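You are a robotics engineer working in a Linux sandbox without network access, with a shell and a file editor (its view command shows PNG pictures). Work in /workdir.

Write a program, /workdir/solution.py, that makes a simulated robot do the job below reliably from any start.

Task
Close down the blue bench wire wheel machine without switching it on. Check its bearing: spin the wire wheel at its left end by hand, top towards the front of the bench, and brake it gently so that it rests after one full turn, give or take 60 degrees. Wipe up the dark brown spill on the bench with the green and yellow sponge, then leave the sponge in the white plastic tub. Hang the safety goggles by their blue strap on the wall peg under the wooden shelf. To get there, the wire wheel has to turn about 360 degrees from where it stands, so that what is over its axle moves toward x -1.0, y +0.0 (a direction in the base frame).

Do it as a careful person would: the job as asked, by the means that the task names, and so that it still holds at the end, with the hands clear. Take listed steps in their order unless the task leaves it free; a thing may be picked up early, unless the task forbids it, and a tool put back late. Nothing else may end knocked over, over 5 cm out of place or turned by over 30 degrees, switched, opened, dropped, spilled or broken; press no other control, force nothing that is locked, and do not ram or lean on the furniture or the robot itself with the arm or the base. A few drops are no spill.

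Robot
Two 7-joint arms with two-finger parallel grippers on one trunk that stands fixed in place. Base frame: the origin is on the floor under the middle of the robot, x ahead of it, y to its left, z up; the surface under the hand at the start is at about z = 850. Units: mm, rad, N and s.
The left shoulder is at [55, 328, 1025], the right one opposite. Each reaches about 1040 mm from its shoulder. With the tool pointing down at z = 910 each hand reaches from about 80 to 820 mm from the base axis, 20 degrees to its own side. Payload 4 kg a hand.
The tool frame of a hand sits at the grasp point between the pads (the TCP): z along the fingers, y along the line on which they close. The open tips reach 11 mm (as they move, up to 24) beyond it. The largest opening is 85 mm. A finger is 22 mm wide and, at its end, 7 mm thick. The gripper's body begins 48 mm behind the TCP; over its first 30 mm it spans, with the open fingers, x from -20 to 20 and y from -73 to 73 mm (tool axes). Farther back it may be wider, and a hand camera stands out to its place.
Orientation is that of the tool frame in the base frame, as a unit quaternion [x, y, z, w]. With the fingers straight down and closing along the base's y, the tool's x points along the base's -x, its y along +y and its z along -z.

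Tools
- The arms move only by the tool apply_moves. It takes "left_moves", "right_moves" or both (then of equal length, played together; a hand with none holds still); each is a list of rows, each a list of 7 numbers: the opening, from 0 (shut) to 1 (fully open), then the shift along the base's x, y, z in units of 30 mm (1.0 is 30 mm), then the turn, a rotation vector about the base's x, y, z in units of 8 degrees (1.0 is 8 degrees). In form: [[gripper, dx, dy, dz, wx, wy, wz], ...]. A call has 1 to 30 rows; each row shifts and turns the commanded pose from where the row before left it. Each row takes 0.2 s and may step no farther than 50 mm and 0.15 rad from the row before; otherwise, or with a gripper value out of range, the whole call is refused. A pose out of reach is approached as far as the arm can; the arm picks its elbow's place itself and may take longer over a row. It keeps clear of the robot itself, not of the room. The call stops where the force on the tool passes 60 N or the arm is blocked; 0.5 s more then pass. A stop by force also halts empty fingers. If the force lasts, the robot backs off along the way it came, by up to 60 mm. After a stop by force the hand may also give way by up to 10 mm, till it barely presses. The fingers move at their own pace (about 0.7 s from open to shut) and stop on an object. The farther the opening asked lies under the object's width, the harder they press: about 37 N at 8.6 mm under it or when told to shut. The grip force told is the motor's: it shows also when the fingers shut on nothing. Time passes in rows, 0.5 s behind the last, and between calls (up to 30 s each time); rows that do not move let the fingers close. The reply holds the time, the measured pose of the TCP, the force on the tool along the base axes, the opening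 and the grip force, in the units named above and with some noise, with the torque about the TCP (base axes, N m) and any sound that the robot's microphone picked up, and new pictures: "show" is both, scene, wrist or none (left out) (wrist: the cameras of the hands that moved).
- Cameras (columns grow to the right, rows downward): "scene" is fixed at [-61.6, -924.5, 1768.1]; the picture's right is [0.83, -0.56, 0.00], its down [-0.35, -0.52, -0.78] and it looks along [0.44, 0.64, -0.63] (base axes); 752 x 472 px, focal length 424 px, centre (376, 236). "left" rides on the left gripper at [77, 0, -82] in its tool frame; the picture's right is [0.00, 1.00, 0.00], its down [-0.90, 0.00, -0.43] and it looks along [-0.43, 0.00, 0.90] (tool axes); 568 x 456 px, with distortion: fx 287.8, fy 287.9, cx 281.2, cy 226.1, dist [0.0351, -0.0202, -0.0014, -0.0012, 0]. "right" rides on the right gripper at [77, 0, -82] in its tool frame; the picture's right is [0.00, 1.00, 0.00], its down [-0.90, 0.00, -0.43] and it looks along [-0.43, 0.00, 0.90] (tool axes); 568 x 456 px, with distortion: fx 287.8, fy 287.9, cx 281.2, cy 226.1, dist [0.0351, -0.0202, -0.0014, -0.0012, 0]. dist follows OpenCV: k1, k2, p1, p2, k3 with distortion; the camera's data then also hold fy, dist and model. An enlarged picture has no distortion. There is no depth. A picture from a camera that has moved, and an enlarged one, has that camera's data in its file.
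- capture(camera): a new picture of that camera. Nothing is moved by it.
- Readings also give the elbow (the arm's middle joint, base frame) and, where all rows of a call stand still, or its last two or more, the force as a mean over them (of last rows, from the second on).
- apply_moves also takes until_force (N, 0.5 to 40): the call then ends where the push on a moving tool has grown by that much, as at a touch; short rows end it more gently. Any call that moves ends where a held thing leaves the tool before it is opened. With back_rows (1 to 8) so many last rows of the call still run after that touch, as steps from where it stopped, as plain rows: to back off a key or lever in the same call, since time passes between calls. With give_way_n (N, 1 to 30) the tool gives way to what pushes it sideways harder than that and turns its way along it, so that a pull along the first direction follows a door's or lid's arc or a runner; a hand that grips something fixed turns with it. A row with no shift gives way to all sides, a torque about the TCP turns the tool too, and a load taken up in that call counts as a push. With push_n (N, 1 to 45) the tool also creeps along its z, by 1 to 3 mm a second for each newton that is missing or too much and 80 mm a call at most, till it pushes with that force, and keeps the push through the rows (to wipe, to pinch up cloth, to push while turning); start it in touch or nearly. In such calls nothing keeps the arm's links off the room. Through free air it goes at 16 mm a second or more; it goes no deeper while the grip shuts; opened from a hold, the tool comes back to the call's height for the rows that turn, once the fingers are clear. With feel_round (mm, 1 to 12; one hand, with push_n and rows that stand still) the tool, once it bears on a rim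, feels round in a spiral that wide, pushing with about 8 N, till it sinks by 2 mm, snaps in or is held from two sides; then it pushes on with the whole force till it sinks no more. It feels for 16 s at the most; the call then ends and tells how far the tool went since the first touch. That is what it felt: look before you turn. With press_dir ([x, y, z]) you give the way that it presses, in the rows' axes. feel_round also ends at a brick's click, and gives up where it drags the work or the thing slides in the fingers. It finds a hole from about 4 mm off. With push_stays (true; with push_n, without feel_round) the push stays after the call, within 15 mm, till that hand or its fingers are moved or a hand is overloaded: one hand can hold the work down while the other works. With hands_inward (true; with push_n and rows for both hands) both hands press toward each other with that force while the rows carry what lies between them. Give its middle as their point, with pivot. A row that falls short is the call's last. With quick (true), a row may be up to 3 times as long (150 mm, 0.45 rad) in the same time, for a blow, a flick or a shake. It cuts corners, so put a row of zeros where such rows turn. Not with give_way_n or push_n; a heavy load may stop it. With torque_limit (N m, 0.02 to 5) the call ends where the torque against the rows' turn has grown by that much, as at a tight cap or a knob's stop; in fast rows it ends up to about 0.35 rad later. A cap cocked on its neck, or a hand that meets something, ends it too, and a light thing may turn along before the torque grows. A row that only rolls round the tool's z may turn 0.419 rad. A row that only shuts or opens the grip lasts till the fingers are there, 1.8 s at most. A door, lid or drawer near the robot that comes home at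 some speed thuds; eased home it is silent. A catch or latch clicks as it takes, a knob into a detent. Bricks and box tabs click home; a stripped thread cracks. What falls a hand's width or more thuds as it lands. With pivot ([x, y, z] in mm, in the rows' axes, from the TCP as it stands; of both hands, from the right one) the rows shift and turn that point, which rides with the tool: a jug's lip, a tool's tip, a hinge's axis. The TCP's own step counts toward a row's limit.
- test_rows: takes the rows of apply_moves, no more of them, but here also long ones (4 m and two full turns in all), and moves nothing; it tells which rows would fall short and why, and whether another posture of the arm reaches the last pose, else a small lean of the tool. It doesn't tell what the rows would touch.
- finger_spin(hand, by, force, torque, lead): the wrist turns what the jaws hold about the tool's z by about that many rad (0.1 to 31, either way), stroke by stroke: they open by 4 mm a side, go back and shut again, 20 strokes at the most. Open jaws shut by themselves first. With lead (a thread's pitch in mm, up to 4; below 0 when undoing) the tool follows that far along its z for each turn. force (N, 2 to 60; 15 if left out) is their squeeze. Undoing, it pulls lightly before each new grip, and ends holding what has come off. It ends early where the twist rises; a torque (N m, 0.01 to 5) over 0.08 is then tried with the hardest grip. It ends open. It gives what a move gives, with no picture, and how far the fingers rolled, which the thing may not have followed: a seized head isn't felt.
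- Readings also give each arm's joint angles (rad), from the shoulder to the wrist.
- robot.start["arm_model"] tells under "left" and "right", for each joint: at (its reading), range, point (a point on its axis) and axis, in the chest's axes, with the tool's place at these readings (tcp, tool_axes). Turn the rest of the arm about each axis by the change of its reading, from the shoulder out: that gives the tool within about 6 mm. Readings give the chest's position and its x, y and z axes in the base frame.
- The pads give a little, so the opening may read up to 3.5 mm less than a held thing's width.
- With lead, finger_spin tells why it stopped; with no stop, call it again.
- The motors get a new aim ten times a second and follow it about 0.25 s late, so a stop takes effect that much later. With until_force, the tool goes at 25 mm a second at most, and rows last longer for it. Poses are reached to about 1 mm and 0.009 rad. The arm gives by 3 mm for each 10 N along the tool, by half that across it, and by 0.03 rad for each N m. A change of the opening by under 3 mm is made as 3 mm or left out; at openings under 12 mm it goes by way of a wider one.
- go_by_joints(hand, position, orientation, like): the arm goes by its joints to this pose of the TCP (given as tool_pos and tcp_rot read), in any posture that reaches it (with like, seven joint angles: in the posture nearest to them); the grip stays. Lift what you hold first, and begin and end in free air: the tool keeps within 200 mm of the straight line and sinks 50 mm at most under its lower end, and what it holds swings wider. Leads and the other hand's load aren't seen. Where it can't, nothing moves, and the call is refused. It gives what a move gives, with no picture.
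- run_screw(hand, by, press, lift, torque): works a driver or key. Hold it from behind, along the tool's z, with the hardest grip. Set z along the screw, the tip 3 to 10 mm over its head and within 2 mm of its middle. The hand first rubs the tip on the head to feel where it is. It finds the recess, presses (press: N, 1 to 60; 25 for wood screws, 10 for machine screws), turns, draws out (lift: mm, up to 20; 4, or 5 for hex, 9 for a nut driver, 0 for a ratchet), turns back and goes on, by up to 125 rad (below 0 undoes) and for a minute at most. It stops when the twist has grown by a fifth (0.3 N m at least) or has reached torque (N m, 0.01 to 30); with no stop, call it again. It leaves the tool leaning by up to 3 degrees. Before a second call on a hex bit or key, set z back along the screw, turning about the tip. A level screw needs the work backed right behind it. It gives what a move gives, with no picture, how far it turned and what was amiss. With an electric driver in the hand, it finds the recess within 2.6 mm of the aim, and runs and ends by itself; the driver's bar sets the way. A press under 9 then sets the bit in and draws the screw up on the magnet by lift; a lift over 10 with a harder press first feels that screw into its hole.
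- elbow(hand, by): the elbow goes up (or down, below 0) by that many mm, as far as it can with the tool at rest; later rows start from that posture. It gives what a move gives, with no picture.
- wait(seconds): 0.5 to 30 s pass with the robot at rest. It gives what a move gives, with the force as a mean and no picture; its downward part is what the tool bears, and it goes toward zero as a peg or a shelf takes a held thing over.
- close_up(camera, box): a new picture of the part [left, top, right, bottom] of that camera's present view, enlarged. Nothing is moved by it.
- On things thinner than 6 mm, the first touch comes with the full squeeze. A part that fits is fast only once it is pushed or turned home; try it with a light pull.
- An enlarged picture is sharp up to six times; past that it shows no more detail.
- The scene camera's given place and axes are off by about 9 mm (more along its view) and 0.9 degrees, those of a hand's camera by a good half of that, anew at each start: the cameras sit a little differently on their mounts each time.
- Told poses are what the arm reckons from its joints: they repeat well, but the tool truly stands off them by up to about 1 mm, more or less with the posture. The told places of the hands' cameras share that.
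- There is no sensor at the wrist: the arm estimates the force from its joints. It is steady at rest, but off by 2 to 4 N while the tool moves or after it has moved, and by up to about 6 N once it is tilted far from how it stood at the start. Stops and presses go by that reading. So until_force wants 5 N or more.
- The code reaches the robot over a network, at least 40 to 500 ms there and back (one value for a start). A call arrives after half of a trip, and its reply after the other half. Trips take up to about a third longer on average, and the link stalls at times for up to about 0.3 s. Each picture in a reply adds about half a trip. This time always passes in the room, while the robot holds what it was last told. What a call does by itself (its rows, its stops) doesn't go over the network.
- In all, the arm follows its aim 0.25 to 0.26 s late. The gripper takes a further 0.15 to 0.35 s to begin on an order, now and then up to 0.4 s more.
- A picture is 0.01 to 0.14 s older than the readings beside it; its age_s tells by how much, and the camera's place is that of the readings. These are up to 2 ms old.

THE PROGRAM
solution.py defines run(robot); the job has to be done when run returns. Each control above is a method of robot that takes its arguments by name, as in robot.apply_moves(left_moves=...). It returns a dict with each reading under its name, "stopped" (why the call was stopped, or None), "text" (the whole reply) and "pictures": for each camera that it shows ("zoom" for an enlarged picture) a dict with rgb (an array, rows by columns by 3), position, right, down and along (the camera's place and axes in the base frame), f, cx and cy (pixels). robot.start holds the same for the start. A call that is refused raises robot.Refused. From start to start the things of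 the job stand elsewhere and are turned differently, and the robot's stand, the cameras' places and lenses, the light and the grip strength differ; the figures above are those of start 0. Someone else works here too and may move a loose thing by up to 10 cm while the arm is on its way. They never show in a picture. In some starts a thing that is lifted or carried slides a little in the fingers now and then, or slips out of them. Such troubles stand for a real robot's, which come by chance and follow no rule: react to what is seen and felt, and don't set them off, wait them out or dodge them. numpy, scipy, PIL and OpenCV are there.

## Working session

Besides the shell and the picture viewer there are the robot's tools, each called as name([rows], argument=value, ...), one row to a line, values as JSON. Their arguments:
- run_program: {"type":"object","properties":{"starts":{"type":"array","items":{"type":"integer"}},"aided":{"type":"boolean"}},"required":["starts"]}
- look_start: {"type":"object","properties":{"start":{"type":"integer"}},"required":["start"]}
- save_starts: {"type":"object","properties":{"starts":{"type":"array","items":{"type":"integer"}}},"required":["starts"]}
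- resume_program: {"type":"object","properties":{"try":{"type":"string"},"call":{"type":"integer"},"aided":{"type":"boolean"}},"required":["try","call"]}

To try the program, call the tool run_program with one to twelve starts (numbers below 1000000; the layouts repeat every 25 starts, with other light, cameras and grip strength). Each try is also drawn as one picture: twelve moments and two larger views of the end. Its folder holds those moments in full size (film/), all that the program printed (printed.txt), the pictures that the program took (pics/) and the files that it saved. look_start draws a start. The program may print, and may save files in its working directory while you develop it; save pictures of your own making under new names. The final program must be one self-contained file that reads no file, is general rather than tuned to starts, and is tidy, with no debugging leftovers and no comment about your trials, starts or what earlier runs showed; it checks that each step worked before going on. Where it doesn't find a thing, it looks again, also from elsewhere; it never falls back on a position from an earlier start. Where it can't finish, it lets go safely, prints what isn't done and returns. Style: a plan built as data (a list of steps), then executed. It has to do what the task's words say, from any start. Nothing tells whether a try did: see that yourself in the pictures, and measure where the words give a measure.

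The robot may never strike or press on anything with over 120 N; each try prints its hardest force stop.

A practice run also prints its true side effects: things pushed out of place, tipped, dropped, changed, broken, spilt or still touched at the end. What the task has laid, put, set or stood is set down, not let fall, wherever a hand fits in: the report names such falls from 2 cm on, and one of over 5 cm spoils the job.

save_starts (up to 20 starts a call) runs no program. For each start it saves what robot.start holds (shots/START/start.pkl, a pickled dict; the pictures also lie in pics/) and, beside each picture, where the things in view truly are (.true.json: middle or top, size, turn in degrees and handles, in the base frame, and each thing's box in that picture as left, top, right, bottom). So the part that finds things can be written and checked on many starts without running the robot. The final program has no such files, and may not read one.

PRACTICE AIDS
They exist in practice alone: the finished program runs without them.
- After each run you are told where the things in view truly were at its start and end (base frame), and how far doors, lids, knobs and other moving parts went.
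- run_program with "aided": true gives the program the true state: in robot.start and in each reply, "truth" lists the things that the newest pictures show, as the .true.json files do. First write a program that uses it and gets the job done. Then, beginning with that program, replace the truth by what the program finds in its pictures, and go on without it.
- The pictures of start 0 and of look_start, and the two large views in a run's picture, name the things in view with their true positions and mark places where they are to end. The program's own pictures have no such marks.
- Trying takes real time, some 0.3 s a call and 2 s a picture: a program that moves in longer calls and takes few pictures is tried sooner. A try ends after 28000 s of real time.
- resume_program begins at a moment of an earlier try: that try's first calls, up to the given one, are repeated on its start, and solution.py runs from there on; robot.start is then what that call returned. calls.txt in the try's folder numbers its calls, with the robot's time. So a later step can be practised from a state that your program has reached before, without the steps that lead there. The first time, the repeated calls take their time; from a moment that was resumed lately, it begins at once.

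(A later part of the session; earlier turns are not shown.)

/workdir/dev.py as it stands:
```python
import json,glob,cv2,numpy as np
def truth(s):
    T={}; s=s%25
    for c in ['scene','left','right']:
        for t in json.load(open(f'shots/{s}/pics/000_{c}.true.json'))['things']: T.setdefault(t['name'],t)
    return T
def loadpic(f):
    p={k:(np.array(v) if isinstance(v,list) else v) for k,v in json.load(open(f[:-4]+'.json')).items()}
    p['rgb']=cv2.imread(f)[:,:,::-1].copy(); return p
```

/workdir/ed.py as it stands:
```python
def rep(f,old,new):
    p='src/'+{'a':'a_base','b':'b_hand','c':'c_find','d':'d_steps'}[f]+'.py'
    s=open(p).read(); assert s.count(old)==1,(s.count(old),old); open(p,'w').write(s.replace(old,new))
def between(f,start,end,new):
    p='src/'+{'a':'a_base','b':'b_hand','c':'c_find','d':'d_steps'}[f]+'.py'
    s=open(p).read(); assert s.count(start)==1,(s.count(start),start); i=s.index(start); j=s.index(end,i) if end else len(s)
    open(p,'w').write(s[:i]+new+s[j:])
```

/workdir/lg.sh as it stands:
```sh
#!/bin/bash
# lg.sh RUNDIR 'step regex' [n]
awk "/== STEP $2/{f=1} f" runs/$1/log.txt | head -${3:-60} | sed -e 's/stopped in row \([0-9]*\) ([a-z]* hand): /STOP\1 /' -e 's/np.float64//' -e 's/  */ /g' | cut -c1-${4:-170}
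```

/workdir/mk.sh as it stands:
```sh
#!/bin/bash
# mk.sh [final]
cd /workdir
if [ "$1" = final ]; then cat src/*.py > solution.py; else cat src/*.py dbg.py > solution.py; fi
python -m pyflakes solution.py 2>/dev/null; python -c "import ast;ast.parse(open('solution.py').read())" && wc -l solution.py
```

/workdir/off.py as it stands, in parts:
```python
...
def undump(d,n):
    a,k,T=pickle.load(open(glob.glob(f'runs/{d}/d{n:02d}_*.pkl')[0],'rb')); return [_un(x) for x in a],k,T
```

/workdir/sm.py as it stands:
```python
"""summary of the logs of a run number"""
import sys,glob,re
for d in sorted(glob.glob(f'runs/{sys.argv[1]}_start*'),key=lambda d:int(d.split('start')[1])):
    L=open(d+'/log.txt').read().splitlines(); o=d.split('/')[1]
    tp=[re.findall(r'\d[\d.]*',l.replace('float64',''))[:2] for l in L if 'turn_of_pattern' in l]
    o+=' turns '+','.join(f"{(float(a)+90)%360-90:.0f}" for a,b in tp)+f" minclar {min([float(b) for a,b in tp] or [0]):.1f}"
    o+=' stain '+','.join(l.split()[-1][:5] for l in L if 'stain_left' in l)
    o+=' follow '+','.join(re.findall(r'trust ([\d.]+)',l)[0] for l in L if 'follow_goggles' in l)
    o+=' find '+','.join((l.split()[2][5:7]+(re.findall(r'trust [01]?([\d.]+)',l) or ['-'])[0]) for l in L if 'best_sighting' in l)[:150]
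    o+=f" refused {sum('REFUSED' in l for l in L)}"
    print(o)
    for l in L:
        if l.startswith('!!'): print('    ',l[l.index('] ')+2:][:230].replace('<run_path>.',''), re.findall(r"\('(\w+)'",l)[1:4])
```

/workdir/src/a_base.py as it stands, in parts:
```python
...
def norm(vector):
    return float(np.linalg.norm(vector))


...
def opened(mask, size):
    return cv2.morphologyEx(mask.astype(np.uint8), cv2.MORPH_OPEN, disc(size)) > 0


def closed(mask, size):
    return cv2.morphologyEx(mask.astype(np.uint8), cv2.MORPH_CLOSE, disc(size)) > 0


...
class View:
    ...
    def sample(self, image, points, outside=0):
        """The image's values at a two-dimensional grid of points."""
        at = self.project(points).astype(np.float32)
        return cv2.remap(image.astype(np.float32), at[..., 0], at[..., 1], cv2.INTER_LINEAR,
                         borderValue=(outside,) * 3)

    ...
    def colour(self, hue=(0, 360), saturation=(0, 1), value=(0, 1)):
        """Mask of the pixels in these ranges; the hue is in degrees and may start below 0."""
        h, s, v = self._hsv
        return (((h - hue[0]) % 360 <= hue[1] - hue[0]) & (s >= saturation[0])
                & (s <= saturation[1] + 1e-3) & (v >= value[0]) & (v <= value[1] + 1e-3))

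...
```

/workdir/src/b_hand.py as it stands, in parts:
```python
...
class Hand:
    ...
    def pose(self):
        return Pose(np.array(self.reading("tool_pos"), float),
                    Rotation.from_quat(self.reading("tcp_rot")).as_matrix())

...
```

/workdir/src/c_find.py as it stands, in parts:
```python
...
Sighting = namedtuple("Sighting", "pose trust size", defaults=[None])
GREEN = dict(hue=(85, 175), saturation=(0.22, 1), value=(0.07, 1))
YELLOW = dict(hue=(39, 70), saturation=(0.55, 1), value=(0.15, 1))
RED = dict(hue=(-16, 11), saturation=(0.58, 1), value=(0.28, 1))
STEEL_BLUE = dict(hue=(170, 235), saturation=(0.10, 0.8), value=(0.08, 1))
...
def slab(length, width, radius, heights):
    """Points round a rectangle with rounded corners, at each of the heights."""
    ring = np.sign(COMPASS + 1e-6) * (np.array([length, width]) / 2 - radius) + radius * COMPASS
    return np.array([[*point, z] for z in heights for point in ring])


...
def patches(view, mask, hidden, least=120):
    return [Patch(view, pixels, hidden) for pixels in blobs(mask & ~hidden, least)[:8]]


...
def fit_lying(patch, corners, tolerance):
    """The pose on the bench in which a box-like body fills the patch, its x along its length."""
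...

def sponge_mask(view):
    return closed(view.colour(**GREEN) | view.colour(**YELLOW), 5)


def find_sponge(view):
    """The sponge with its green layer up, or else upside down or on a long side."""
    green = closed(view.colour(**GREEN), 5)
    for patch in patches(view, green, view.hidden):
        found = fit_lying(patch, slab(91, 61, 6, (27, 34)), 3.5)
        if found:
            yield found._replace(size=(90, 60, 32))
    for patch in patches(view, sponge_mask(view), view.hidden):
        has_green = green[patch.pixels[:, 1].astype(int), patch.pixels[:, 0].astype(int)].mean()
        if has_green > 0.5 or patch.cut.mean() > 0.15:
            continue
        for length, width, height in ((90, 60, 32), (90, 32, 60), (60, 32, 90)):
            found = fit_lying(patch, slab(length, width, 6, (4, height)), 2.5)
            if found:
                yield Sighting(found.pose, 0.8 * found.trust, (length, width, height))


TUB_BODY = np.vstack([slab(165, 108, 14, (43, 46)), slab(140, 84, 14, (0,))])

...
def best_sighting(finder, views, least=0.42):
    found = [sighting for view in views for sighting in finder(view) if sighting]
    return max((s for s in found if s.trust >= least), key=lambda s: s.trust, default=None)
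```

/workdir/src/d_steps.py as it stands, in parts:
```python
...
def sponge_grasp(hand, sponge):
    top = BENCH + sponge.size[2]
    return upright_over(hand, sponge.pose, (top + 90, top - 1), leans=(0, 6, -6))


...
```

View /workdir/v/m.png

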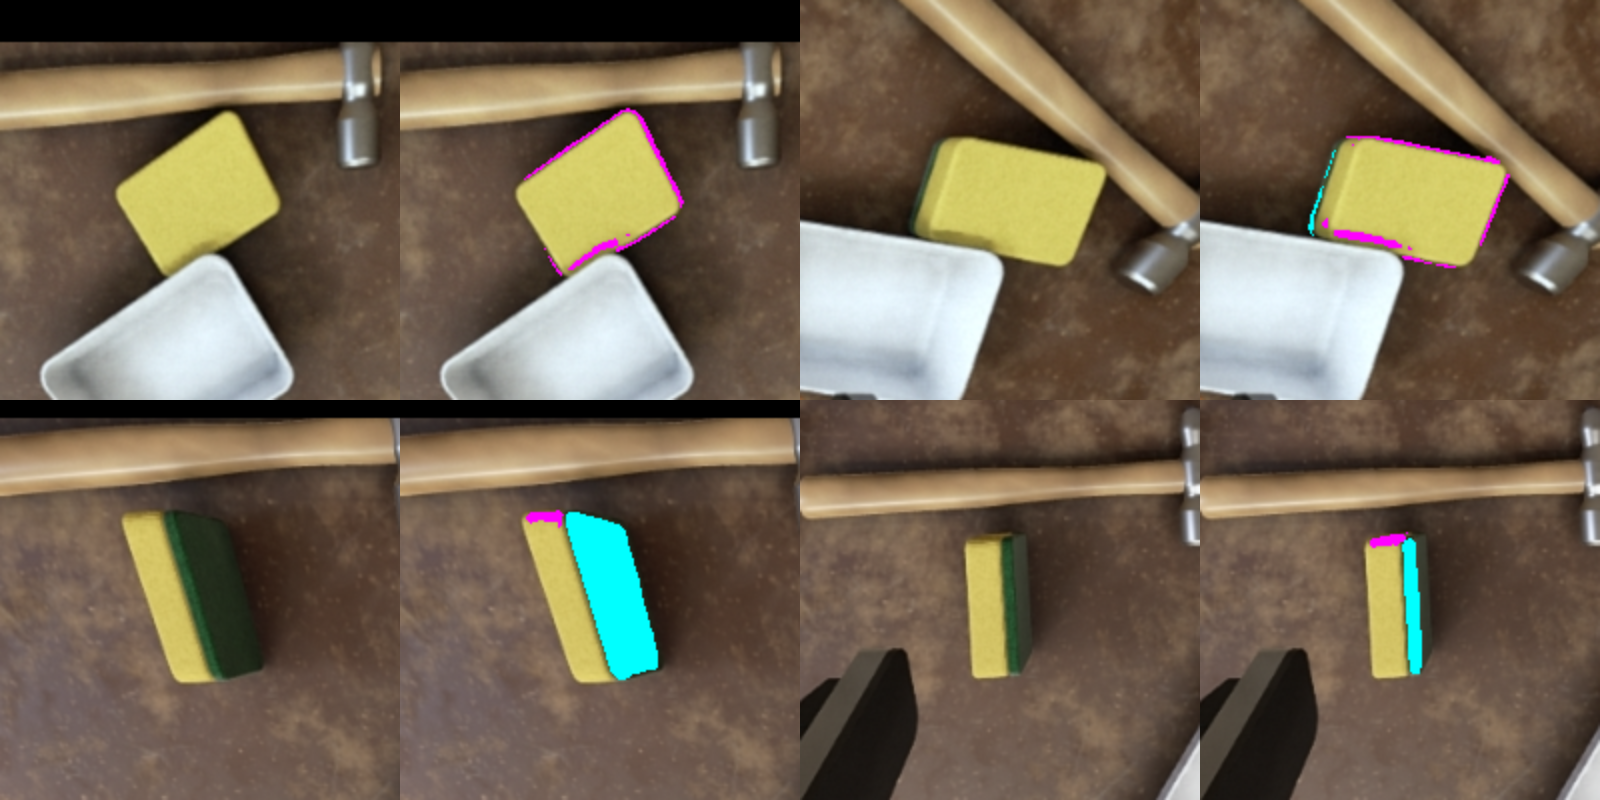

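```bash
cd /workdir && python - <<'E'
from ed import *
rep('c','''YELLOW = dict(hue=(39, 70), saturation=(0.55, 1), value=(0.15, 1))
''','''SHADED_YELLOW = dict(hue=(39, 70), saturation=(0.55, 1), value=(0.15, 1))
LIT_YELLOW = dict(hue=(45, 85), saturation=(0.38, 1), value=(0.15, 1))
''')
between('c','def sponge_mask(view):','TUB_BODY =','''def sponge_mask(view):
    return closed(view.colour(**GREEN) | view.colour(**SHADED_YELLOW) | view.colour(**LIT_YELLOW), 5)


def find_sponge(view):
    """The sponge with its green layer up, or else upside down, on a side or on end."""
    for patch in patches(view, closed(view.colour(**GREEN), 5), view.hidden):
        found = fit_lying(patch, slab(91, 61, 6, (27, 34)), 3.5)
        if found:
            yield found._replace(size=(90, 60, 32))
            if found.trust > 0.75:
                return
    for patch in patches(view, opened(sponge_mask(view), 5), view.hidden):
        for length, width, height in ((90, 60, 32), (90, 32, 60), (60, 32, 90)):
            found = patch.cut.mean() < 0.25 and fit_lying(patch, slab(length, width, 6, (4, height)), 2.5)
            if found:
                yield Sighting(found.pose, 0.8 * found.trust, (length, width, height))


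''')
E
cat > t23.py <<'E'
from off import *
import sys
for d in sorted(glob.glob('runs/01[45]_start*')):
    d=d[5:]; o=[]; seen=set()
    for f in sorted(glob.glob(f'runs/{d}/d*_best.pkl')):
        n=int(re.findall(r'/d(\d+)_',f)[0])
        if n>45: continue
        a,k,T=undump(d,n)
        if a[0].__name__!='find_sponge' or 'sponge' not in T: continue
        v=a[1][0]; key=tuple(np.round(v.tool.p/20))+tuple(np.round(np.array(T['sponge']['centre'])/10))
        if key in seen: continue
        seen.add(key)
        c=np.array(T['sponge']['centre']); vis=v.sample(v.hidden,c[None,None],outside=1)[0,0]<0.5
        s=best_sighting(find_sponge,[v])
        if s is None:
            if vis: o.append(f'{n}:MISS(z{c[2]:.0f})')
        else:
            e=norm(s.pose.p[:2]-c[:2]); o.append(f"{n}:{e:.0f}/{s.trust:.2f}/h{s.size[2]}"+('' if abs(T['sponge']['top_z']-850-s.size[2])<8 else f"!{T['sponge']['top_z']-850:.0f}"))
    print(d,' '.join(o),flush=True)
E
time python t23.py
```

```text
014_start202 1:2/0.93/h32 3:2/0.93/h32
014_start203 1:1/0.94/h32 3:1/0.91/h32
014_start204 1:2/0.95/h32 3:1/0.93/h32
014_start205 1:2/0.96/h32 3:MISS(z1039) 5:MISS(z1218) 6:MISS(z1239) 7:MISS(z1069) 8:MISS(z1189) 9:MISS(z1138) 10:MISS(z1138) 11:MISS(z1208) 12:MISS(z1219) 21:MISS(z1218) 22:MISS(z1238) 25:MISS(z1137) 26:MISS(z1137) 28:MISS(z1213) 37:MISS(z1217) 38:MISS(z1225) 39:MISS(z1066) 40:MISS(z1176) 41:MISS(z1133) 42:MISS(z1130) 43:MISS(z1199) 44:MISS(z1202)
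014_start206 1:3/0.96/h32 3:1/0.92/h32
014_start207 1:2/0.95/h32 3:1/0.91/h32
014_start208 1:2/0.93/h32 3:0/0.91/h32
014_start209 1:3/0.94/h32 3:2/0.91/h32
014_start210 1:1/0.93/h32 3:1/0.94/h32
014_start213 1:1/0.96/h32 3:1/0.92/h32
014_start214 1:2/0.94/h32 3:1/0.92/h32
014_start220 1:2/0.95/h32 4:1/0.93/h32
015_start305 1:2/0.94/h32 3:MISS(z1030) 5:1/0.89/h32 25:2/0.89/h32
015_start306 1:1/0.96/h32 3:MISS(z1029) 13:2/0.65/h60 15:3/0.64/h60 16:1/0.70/h60 17:0/0.72/h60 19:MISS(z1000) 30:MISS(z16) 34:MISS(z16) 35:MISS(z16) 38:MISS(z16) 40:MISS(z16) 41:MISS(z16) 42:MISS(z16) 43:MISS(z16)
015_start311 1:2/0.91/h32 4:2/0.92/h32 6:1/0.95/h32 8:MISS(z1030) 18:1/0.92/h32 19:1/0.95/h32 37:1/0.92/h32 38:1/0.95/h32 40:MISS(z1030)
015_start313 1:0/0.96/h32 3:MISS(z1030) 13:1/0.67/h32 15:MISS(z866) 16:1/0.70/h32 17:1/0.69/h32 18:1/0.69/h32 39:0/0.93/h32 40:1/0.94/h32
015_start315 1:1/0.91/h32 3:MISS(z1033) 13:1/0.94/h32 14:0/0.93/h32 16:MISS(z1031) 35:1/0.94/h32 36:1/0.92/h32
015_start317 1:1/0.96/h32 3:MISS(z1034) 5:1/0.93/h32 15:1/0.93/h32
015_start318 1:3/0.95/h32 3:MISS(z1028) 13:1/0.92/h32 14:2/0.96/h32 36:2/0.96/h32 38:MISS(z1028)
015_start319 1:2/0.93/h32 3:MISS(z1030) 13:2/0.69/h60 14:2/0.73/h60 15:14/0.48/h32!65 16:3/0.54/h60 17:2/0.68/h60 19:2/0.69/h60 21:0/0.67/h60 22:1/0.70/h60 24:2/0.74/h60 27:2/0.69/h60 42:2/0.72/h60
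015_start320 1:1/0.94/h32 4:MISS(z1029) 6:MISS(z16) 9:MISS(z16) 10:MISS(z16) 11:MISS(z16) 14:MISS(z16) 15:MISS(z16) 16:MISS(z16) 17:MISS(z16) 18:MISS(z16) 19:MISS(z16) 20:MISS(z16) 21:MISS(z16) 35:MISS(z16) 36:MISS(z16) 39:MISS(z16) 40:MISS(z16) 41:MISS(z16) 44:MISS(z16)
015_start322 1:1/0.93/h32 3:MISS(z1030) 13:2/0.64/h32 16:1/0.51/h32 17:0/0.66/h32 18:MISS(z866) 19:0/0.66/h32 38:3/0.60/h32 43:4/0.45/h32
015_start323 1:2/0.96/h32 3:MISS(z1030) 13:2/0.95/h32 14:1/0.95/h32 16:MISS(z1030) 35:2/0.94/h32 38:MISS(z1030)
015_start324 1:0/0.92/h32 3:MISS(z1031) 5:MISS(z34) 6:MISS(z34) 8:MISS(z34) 10:MISS(z34) 12:MISS(z34) 13:MISS(z34) 15:MISS(z34) 16:MISS(z34) 17:MISS(z34) 18:MISS(z34) 19:MISS(z34) 20:MISS(z34) 30:MISS(z34) 31:MISS(z34) 35:MISS(z34) 38:MISS(z34) 40:MISS(z34) 43:MISS(z34) 44:MISS(z34) 45:MISS(z34)
real	0m9.068s
user	0m11.662s
sys	0m0.602s
```

```bash
cd /workdir && python - <<'E'
from ed import *
rep('d','leans=(0, 6, -6))','leans=(0, 6, -6, -12, -18))')
E
./mk.sh
```

```text
1478 solution.py
```

run_program(starts=[411,405])

```text
start 411: the program ran to its end; ended at 343 s after 191 calls; force stops 0; side effects: none; picture: runs/017_start411/film.png
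truly, at the start (base frame, mm): wire wheel middle [650.0, -398.0, 980.0], turned to 0.0 degrees (shut 0.0, open 360.0); sponge middle [209.0, -195.0, 866.0]; plastic tub middle [219.0, -27.0, 873.0], turned 8.0 degrees; safety goggles middle [289.0, -599.0, 887.0], turned 35.0 degrees; steel bar middle [440.0, -270.0, 856.0], turned -90.0 degrees; sanding block middle [480.0, 417.0, 865.0], turned -10.0 degrees; steel bar middle [490.0, -270.0, 856.0], turned -87.0 degrees; cross screwdriver middle [580.0, 257.0, 865.0], turned -82.0 degrees; wire wheel switch middle [567.0, -488.0, 885.0], turned to -0.0 degrees (shut 0.0, open 35.0); tape measure middle [480.0, -83.0, 883.0], turned -70.0 degrees; hammer middle [480.0, 197.0, 866.0], turned -86.0 degrees; washer middle [622.0, -235.0, 865.0], turned 128.0 degrees; nut middle [615.0, -205.0, 868.0], turned -121.0 degrees; flat screwdriver middle [640.0, 257.0, 865.0], turned -93.0 degrees; nut middle [650.0, -249.0, 868.0], turned 139.0 degrees; bolt middle [648.0, -211.0, 873.0], turned 90.0 degrees
truly, at the end (base frame, mm): wire wheel middle [650.0, -398.0, 980.0], turned to 358.9 degrees (shut 0.0, open 360.0); sponge middle [218.0, -28.0, 870.0]; plastic tub middle [219.0, -28.0, 873.0], turned 8.0 degrees; safety goggles middle [775.0, -350.0, 1225.0], turned -82.0 degrees; wire wheel switch middle [567.0, -488.0, 885.0], turned to -0.0 degrees (shut 0.0, open 35.0); steel bar middle [440.0, -270.0, 856.0], turned -90.0 degrees
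truly, parts that move: wire wheel turns from 0 (shut) to 360 (open) degrees: 0 at the start, 0 to 359.5 on the way, 358.9 at the end; wire wheel switch turns from 0 (shut) to 35 (open) degrees: -0 at the start, -0 to -0 on the way, -0 at the end
All is done.

start 405: the program ran to its end; ended at 322 s after 163 calls; force stops 0; side effects: none; picture: runs/017_start405/film.png
truly, at the start (base frame, mm): wire wheel middle [700.0, -348.0, 980.0], turned to 0.0 degrees (shut 0.0, open 360.0); sponge middle [265.0, -112.0, 866.0]; plastic tub middle [254.0, 285.0, 873.0], turned 86.0 degrees; safety goggles middle [288.0, -489.0, 887.0], turned -166.0 degrees; wall peg top [860.0, -300.0, 1304.0], turned -90.0 degrees; steel bar middle [490.0, -220.0, 856.0], turned -90.0 degrees; hammer middle [493.0, 280.0, 866.0], turned -86.0 degrees; sanding block middle [493.0, 500.0, 865.0], turned -10.0 degrees; steel bar middle [540.0, -220.0, 856.0], turned -87.0 degrees; cross screwdriver middle [593.0, 340.0, 865.0], turned -82.0 degrees; wire wheel switch middle [617.0, -438.0, 885.0], turned to -0.0 degrees (shut 0.0, open 35.0); flat screwdriver middle [653.0, 340.0, 865.0], turned -93.0 degrees; washer middle [635.0, -152.0, 865.0], turned 128.0 degrees; pliers middle [605.0, 98.0, 858.0], turned -85.0 degrees; nut middle [628.0, -122.0, 868.0], turned -121.0 degrees; nut middle [663.0, -166.0, 868.0], turned 139.0 degrees
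truly, at the end (base frame, mm): wire wheel middle [700.0, -348.0, 980.0], turned to 359.5 degrees (shut 0.0, open 360.0); sponge middle [255.0, 283.0, 870.0]; plastic tub middle [254.0, 285.0, 873.0], turned 86.0 degrees; safety goggles middle [821.0, -302.0, 1225.0], turned -81.0 degrees; wall peg top [860.0, -300.0, 1304.0], turned -90.0 degrees; sanding block middle [493.0, 500.0, 865.0], turned -10.0 degrees
truly, parts that move: wire wheel turns from 0 (shut) to 360 (open) degrees: 0 at the start, -1.8 to 360.6 on the way, 359.5 at the end; wire wheel switch turns from 0 (shut) to 35 (open) degrees: -0 at the start, -0 to -0 on the way, -0 at the end
All is done.
```

View /workdir/runs/017_start411/film.png

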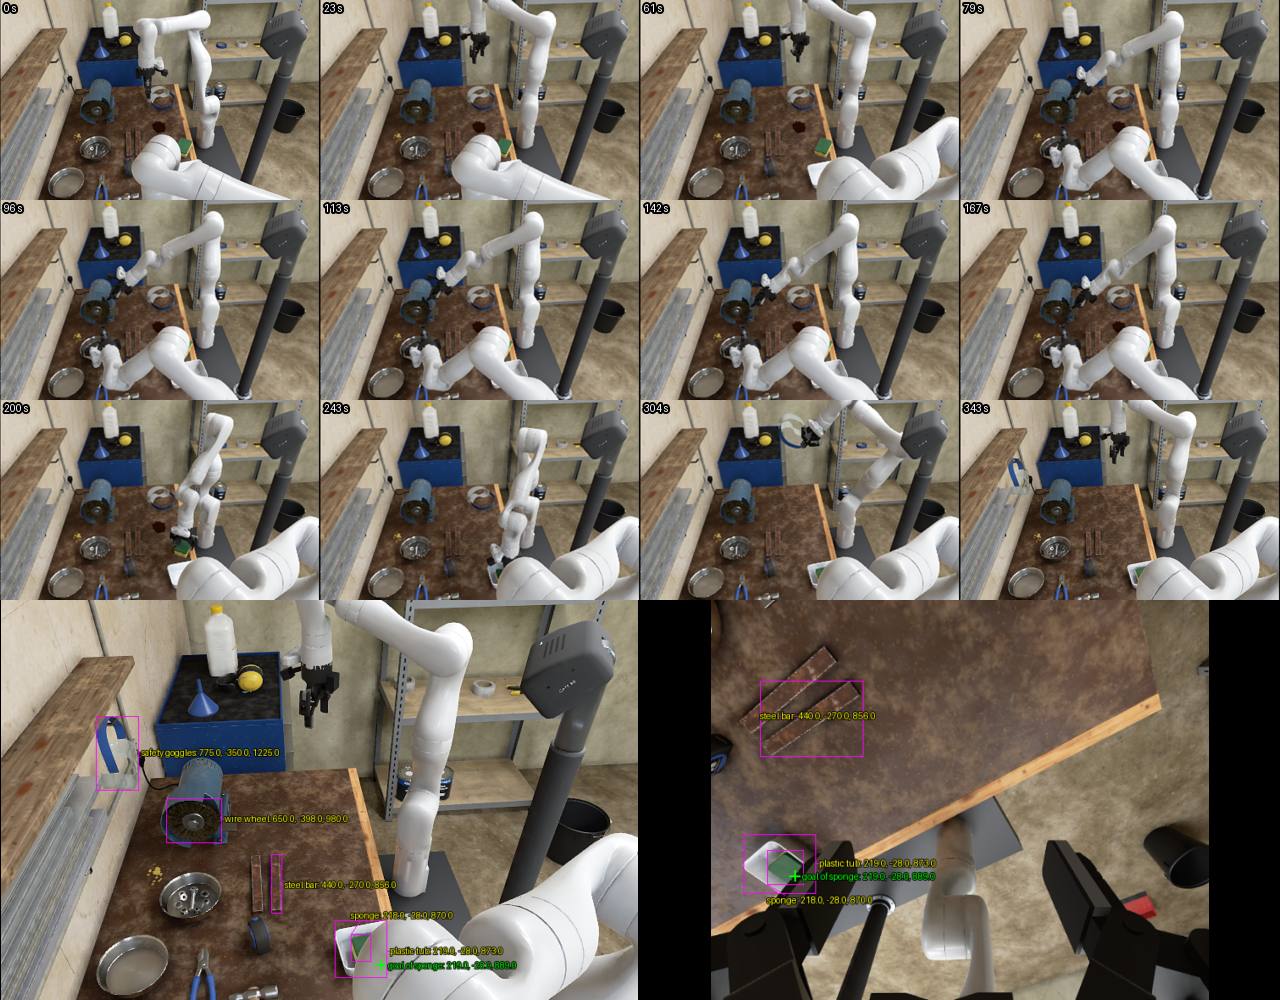

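```bash
cd /workdir && python sm.py 017; ./lg.sh 017_start411 leave 30 190; ./lg.sh 017_start411 spin 40 170
```

```text
017_start405 turns 60,54,63,56,34,60,32,0 minclar 5.8 stain 0.0 follow 0.60,0.60,0.58,0.98 find ma.94,sp.00,sp.94,tu.92,go.00,sp.94,tu.47,sp.92,tu.60,go.70 refused 1
017_start411 turns 31,30,34,32,33,34,35,30,30,34,34,0 minclar 6.3 stain 0.0 follow 0.58,0.59,0.59,1.00 find ma.00,sp.97,sp.93,tu.80,go.00,sp.95,tu.48,sp.94,tu.94,go.79 refused 1
== STEP leave the sponge in the tub
 136 t236 go r [ 219.3 -24.5 1059.8] F [-0.6 0.5 -1.3] w 37.1 g 7.5 q [ 1. 0.1 -0.1 1.7 0. 1.3 -1. ] 
 137 t237 ap r [219.9 -24.4 965.4] F [-1.8 -1.6 1.9] w 37.1 g 7.8 q [ 1. 0.2 -0.1 1.9 0. 1. -1. ] 
 138 capture {'camera': 'right'}
# dump 2
# best_sighting find_tub [216.4 -27.9 850. ] yaw 8 trust 0.48 None
 139 t238 ap r [215.9 -28.2 965.2] F [-1.4 -2.6 1.4] w 37.1 g 7.3 q [ 1. 0.2 -0.1 1.9 0. 1. -1. ] 
 140 t243 ap r [217.5 -26.8 888.1] F [-0.8 0.1 4.6] w 37.4 g 9.9 q [ 1.1 0.3 -0. 2.1 0. 0.7 -1. ] {'until_force': 8.0} STOP19 the force on the tool changed by as much as was asked; the comma
 141 t243 ap r [216.3 -27.9 891.1] F [0. 0.4 1.3] w 37.4 g 8.9 q [ 1.1 0.3 -0. 2.1 0. 0.8 -1. ] 
 142 t245 ap r [216.2 -27.8 890.1] F [-1.1 0.3 0.3] w 68.2 g 0.1 q [ 1.1 0.3 -0. 2.1 0. 0.8 -1. ] 
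 143 t245 ap r [216.3 -28.2 903.7] F [-2.1 0. -1.9] w 68.2 g 0.0 q [ 1.1 0.3 -0. 2.1 0. 0.8 -1. ] 
 144 t246 ap r [216.3 -28.2 903.6] F [-2.2 0. -1.7] w 80.3 g 0.0 q [ 1.1 0.3 -0. 2.1 0. 0.8 -1. ] 
 145 t247 ap r [216.4 -27.6 965.4] F [-2.1 -0.8 -1.1] w 80.3 g 0.1 q [ 1.1 0.2 -0. 2. 0. 1. -1. ] 
 146 t249 ap r [ 215.5 -28.1 1049.6] F [-1. -0.7 -0.3] w 80.3 g 0.0 q [ 1. 0.1 -0. 1.8 0. 1.3 -0.9] 
 147 capture {'camera': 'right'}
# dump 3
# best_sighting find_sponge [215.7 -29.7 850. ] yaw 8 trust 0.94 (90, 60, 32)
# dump 4
# best_sighting find_tub [217.3 -28.2 850. ] yaw 8 trust 0.94 None
 148 t250 ap r [ 215.8 -28. 1229.9] F [-3.3 -1.1 -0.7] w 80.3 g 0.0 q [ 1. 0.1 -0.1 1.2 0. 1.9 -1. ] 
 149 t253 go r [ 262.5 -254.1 1230.6] F [-1.6 -0.8 -1. ] w 80.3 g 0.0 q [ 0.3 -0.2 -0. 1.4 0. 1.9 -0.5] 
 150 t256 go r [ 309.8 -480.6 1229.9] F [-2.7 0.2 -0.3] w 80.3 g 0.1 q [-0.4 -0. 0.1 1.3 0. 1.9 0. ] 
 151 t257 ap r [ 310. -480.4 1230.2] F [-2.8 -0.2 -0.5] w 85.0 g 0.0 q [-0.4 -0. 0.1 1.3 0. 1.9 0. ] 
== END True turn 357.75 peg None
== STEP hang the goggles on the peg
 152 t260 go r [ 378.6 -470.8 1241. ] F [-2.1 -0.1 -1.9] w 85.0 g 0.1 q [-0.1 -0.4 0.1 1.8 0.3 1.1 -0.2] 
 153 t263 go r [ 446.8 -462. 1251.4] F [-1.3 0.6 -1.2] w 85.0 g 0.1 q [-0.1 -0.5 0.1 2.1 0.6 0.4 -0.4] 
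 154 t266 go r [ 516.2 -453. 1261.9] F [ 0.9 -0.2 0.4] w 85.0 g 0.0 q [-0.4 -0.3 0. 2.3 1. -0.4 -0.7] 
 155 t269 go r [ 584.6 -443.4 1271.7] F [ 0.3 -1.3 -0.2] w 85.0 g 0.0 q [-0.7 0.1 0. 2. 1.3 -1.2 -0.9] 
 156 capture {'camera': 'right'}
== STEP spin the wire wheel through one turn and brake it
 21 t61 ap r [ 310. -479.9 1229.7] F [-0.9 -0.3 -0.5] w 0.0 g 33.8 q [-0.3 -0. 0.3 1.3 0. 1.9 0. ] 
 22 t64 go r [ 423. -439.4 1189.9] F [ 0.3 -0.6 1. ] w 0.0 g 34.4 q [-0.3 -0.2 0.2 1.7 -0.2 1.2 0.3] 
 23 t67 go r [ 535.8 -399.6 1149.7] F [-0.5 -0.8 0.4] w 0.0 g 34.2 q [-0.2 -0.1 0.1 2. -0.4 0.5 0.6] 
 24 t68 ap r [ 535.6 -399.7 1080.6] F [-1.2 -0.5 -0.1] w 0.0 g 34.6 q [-0.1 -0. 0.2 2.1 -0.7 0.3 0.9] 
 25 t71 go l [ 401.8 259.6 1203.6] F [1.6 1.4 1.1] w 85.0 g 0.0 q [-0.1 -0.1 0.2 1.6 -0.6 1.5 0.2] 
 26 t73 go l [ 492.8 40.6 1176.8] F [3.7 2.6 1.3] w 85.0 g 0.0 q [ 0.1 0.2 0.1 1.8 -1.2 1.2 0.4] 
 27 t76 go l [ 585.1 -178. 1149.7] F [3.3 1.2 1.7] w 85.0 g 0.1 q [ 0.4 0.6 -0. 1.6 -1.8 0.8 0.6] 
 28 t77 ap l [ 585.3 -177.8 1006.6] F [4.2 2.7 1.6] w 85.0 g 0.1 q [ 0.4 0.8 -0. 1.7 -2.1 1. 1. ] 
 29 capture {'camera': 'left'}
 30 close_up {'camera': 'left', 'box': [219, 82, 386, 252]}
# wheel_middle [ 647. -389.8 979.4]
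 31 t79 ap r [ 573.8 -400.1 1055.7] F [ 0.7 -0.7 -0.4] w 0.0 g 34.9 q [-0.1 0.1 0.1 2.1 -1. 0.2 1.1] 
 32 t81 ap r [ 584.4 -399.7 1047.3] F [0.8 0.7 0.6] w 0.0 g 33.3 q [-0.1 0.1 0.1 2.1 -1.1 0.2 1.2] {'until_force': 6.0} STOP10 the force on the tool changed by as much as
 33 t82 ap r [ 584.5 -399.7 1047.5] F [-4.6 1.1 6. ] w 0.0 g 33.0 q [-0.2 0.1 0.1 2.1 -1.1 0.2 1.2] 
 34 t84 ap r [ 544.3 -399.9 997.7] F [ 0.8 0.4 -0.2] w 0.0 g 34.6 q [-0.2 0.1 0.1 2.3 -2. 0.2 2.2] {'quick': True} 
 35 t85 ap r [ 533. -400. 1007.4] F [-1.1 0.3 -0.2] w 0.0 g 34.6 q [-0.2 0.1 0. 2.3 -1.9 0.2 2.1] 
 36 t87 ap r [ 574.6 -400.7 1055.9] F [-0.7 -0.3 -2.3] w 0.0 g 34.7 q [-0. 0.1 0.2 2.1 -1. 0.2 1.1] 
 37 close_up {'camera': 'left', 'box': [219, 82, 386, 252]}
# wheel_middle [ 647. -389.8 979.2]
# turn_of_pattern (31.25, (10.223041715702692))
 38 t88 ap r [ 574.4 -398.8 1055.1] F [-0.5 -0.8 -2.5] w 0.0 g 34.6 q [-0.1 0.1 0.2 2.1 -1. 0.2 1.2] 
 39 t90 ap r [ 584.1 -399.8 1046.8] F [-0.4 -0.8 0. ] w 0.0 g 33.3 q [-0.1 0.1 0.2 2.1 -1.1 0.2 1.3] {'until_force': 6.0} STOP9 the force on the tool changed by as much a
 40 t91 ap r [ 584.1 -399.9 1046.7] F [-6.7 -0.3 5.6] w 0.0 g 33.5 q [-0.1 0.1 0.2 2.1 -1.1 0.2 1.3] 
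 41 t93 ap r [ 549.4 -399.8 1002.2] F [-1.8 -0.5 1.2] w 0.0 g 34.8 q [-0.2 0.1 0.1 2.3 -2. 0.2 2.1] {'quick': True} 
 42 t94 ap r [ 537.9 -400.1 1012.1] F [-0.8 -1.1 -1. ] w 0.0 g 34.9 q [-0.2 0.1 0.1 2.3 -1.8 0.2 2. ] 
 43 t95 ap r [ 574.3 -398.5 1055.1] F [-0.6 0.4 -2.2] w 0.0 g 34.2 q [ 0. 0.1 0.3 2.1 -1. 0.2 1.2] 
 44 close_up {'camera': 'left', 'box': [219, 82, 386, 252]}
# wheel_middle [ 646.6 -389.8 979.5]
# turn_of_pattern (30.25, (9.38638685219396))
 45 t96 ap r [ 574.1 -400. 1056.1] F [-0.8 0.6 -2.5] w 0.0 g 34.6 q [ 0. 0.1 0.3 2.1 -1. 0.2 1.2] 
 46 t99 ap r [ 583.6 -399.2 1046.5] F [-0.9 0. -0.2] w 0.0 g 32.7 q [ 0. 0.1 0.3 2.1 -1.1 0.2 1.3] {'until_force': 6.0} STOP10 the force on the tool changed by as much as
 47 t100 ap r [ 583. -399.3 1045.6] F [-8.3 1.3 5. ] w 0.0 g 32.6 q [-0. 0.1 0.3 2.1 -1.1 0.2 1.3] 
 48 t102 ap r [ 542.9 -399.8 995.3] F [ 0.6 -0.3 0.2] w 0.0 g 34.1 q [-0.1 0.1 0.2 2.3 -2. 0.3 2.2] {'quick': True} 
 49 t102 ap r [ 531.8 -400.1 1005.4] F [ 0.7 -0.6 -0.9] w 0.0 g 34.5 q [-0.1 0.1 0.2 2.3 -1.9 0.2 2.1] 
 50 t104 ap r [ 574.6 -400.3 1056.5] F [-1. -0.4 -0.6] w 0.0 g 34.5 q [ 0.1 0.1 0.4 2.1 -1. 0.3 1.2] 
 51 close_up {'camera': 'left', 'box': [219, 82, 386, 252]}
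# wheel_middle [ 646.5 -389.8 979.4]
# turn_of_pattern (34.25, (10.24949322642473))
 52 t105 ap r [ 573.7 -399.2 1055.6] F [-0.7 -0.3 0.3] w 0.0 g 34.3 q [ 0.1 0.1 0.4 2.1 -1. 0.3 1.2] 
```

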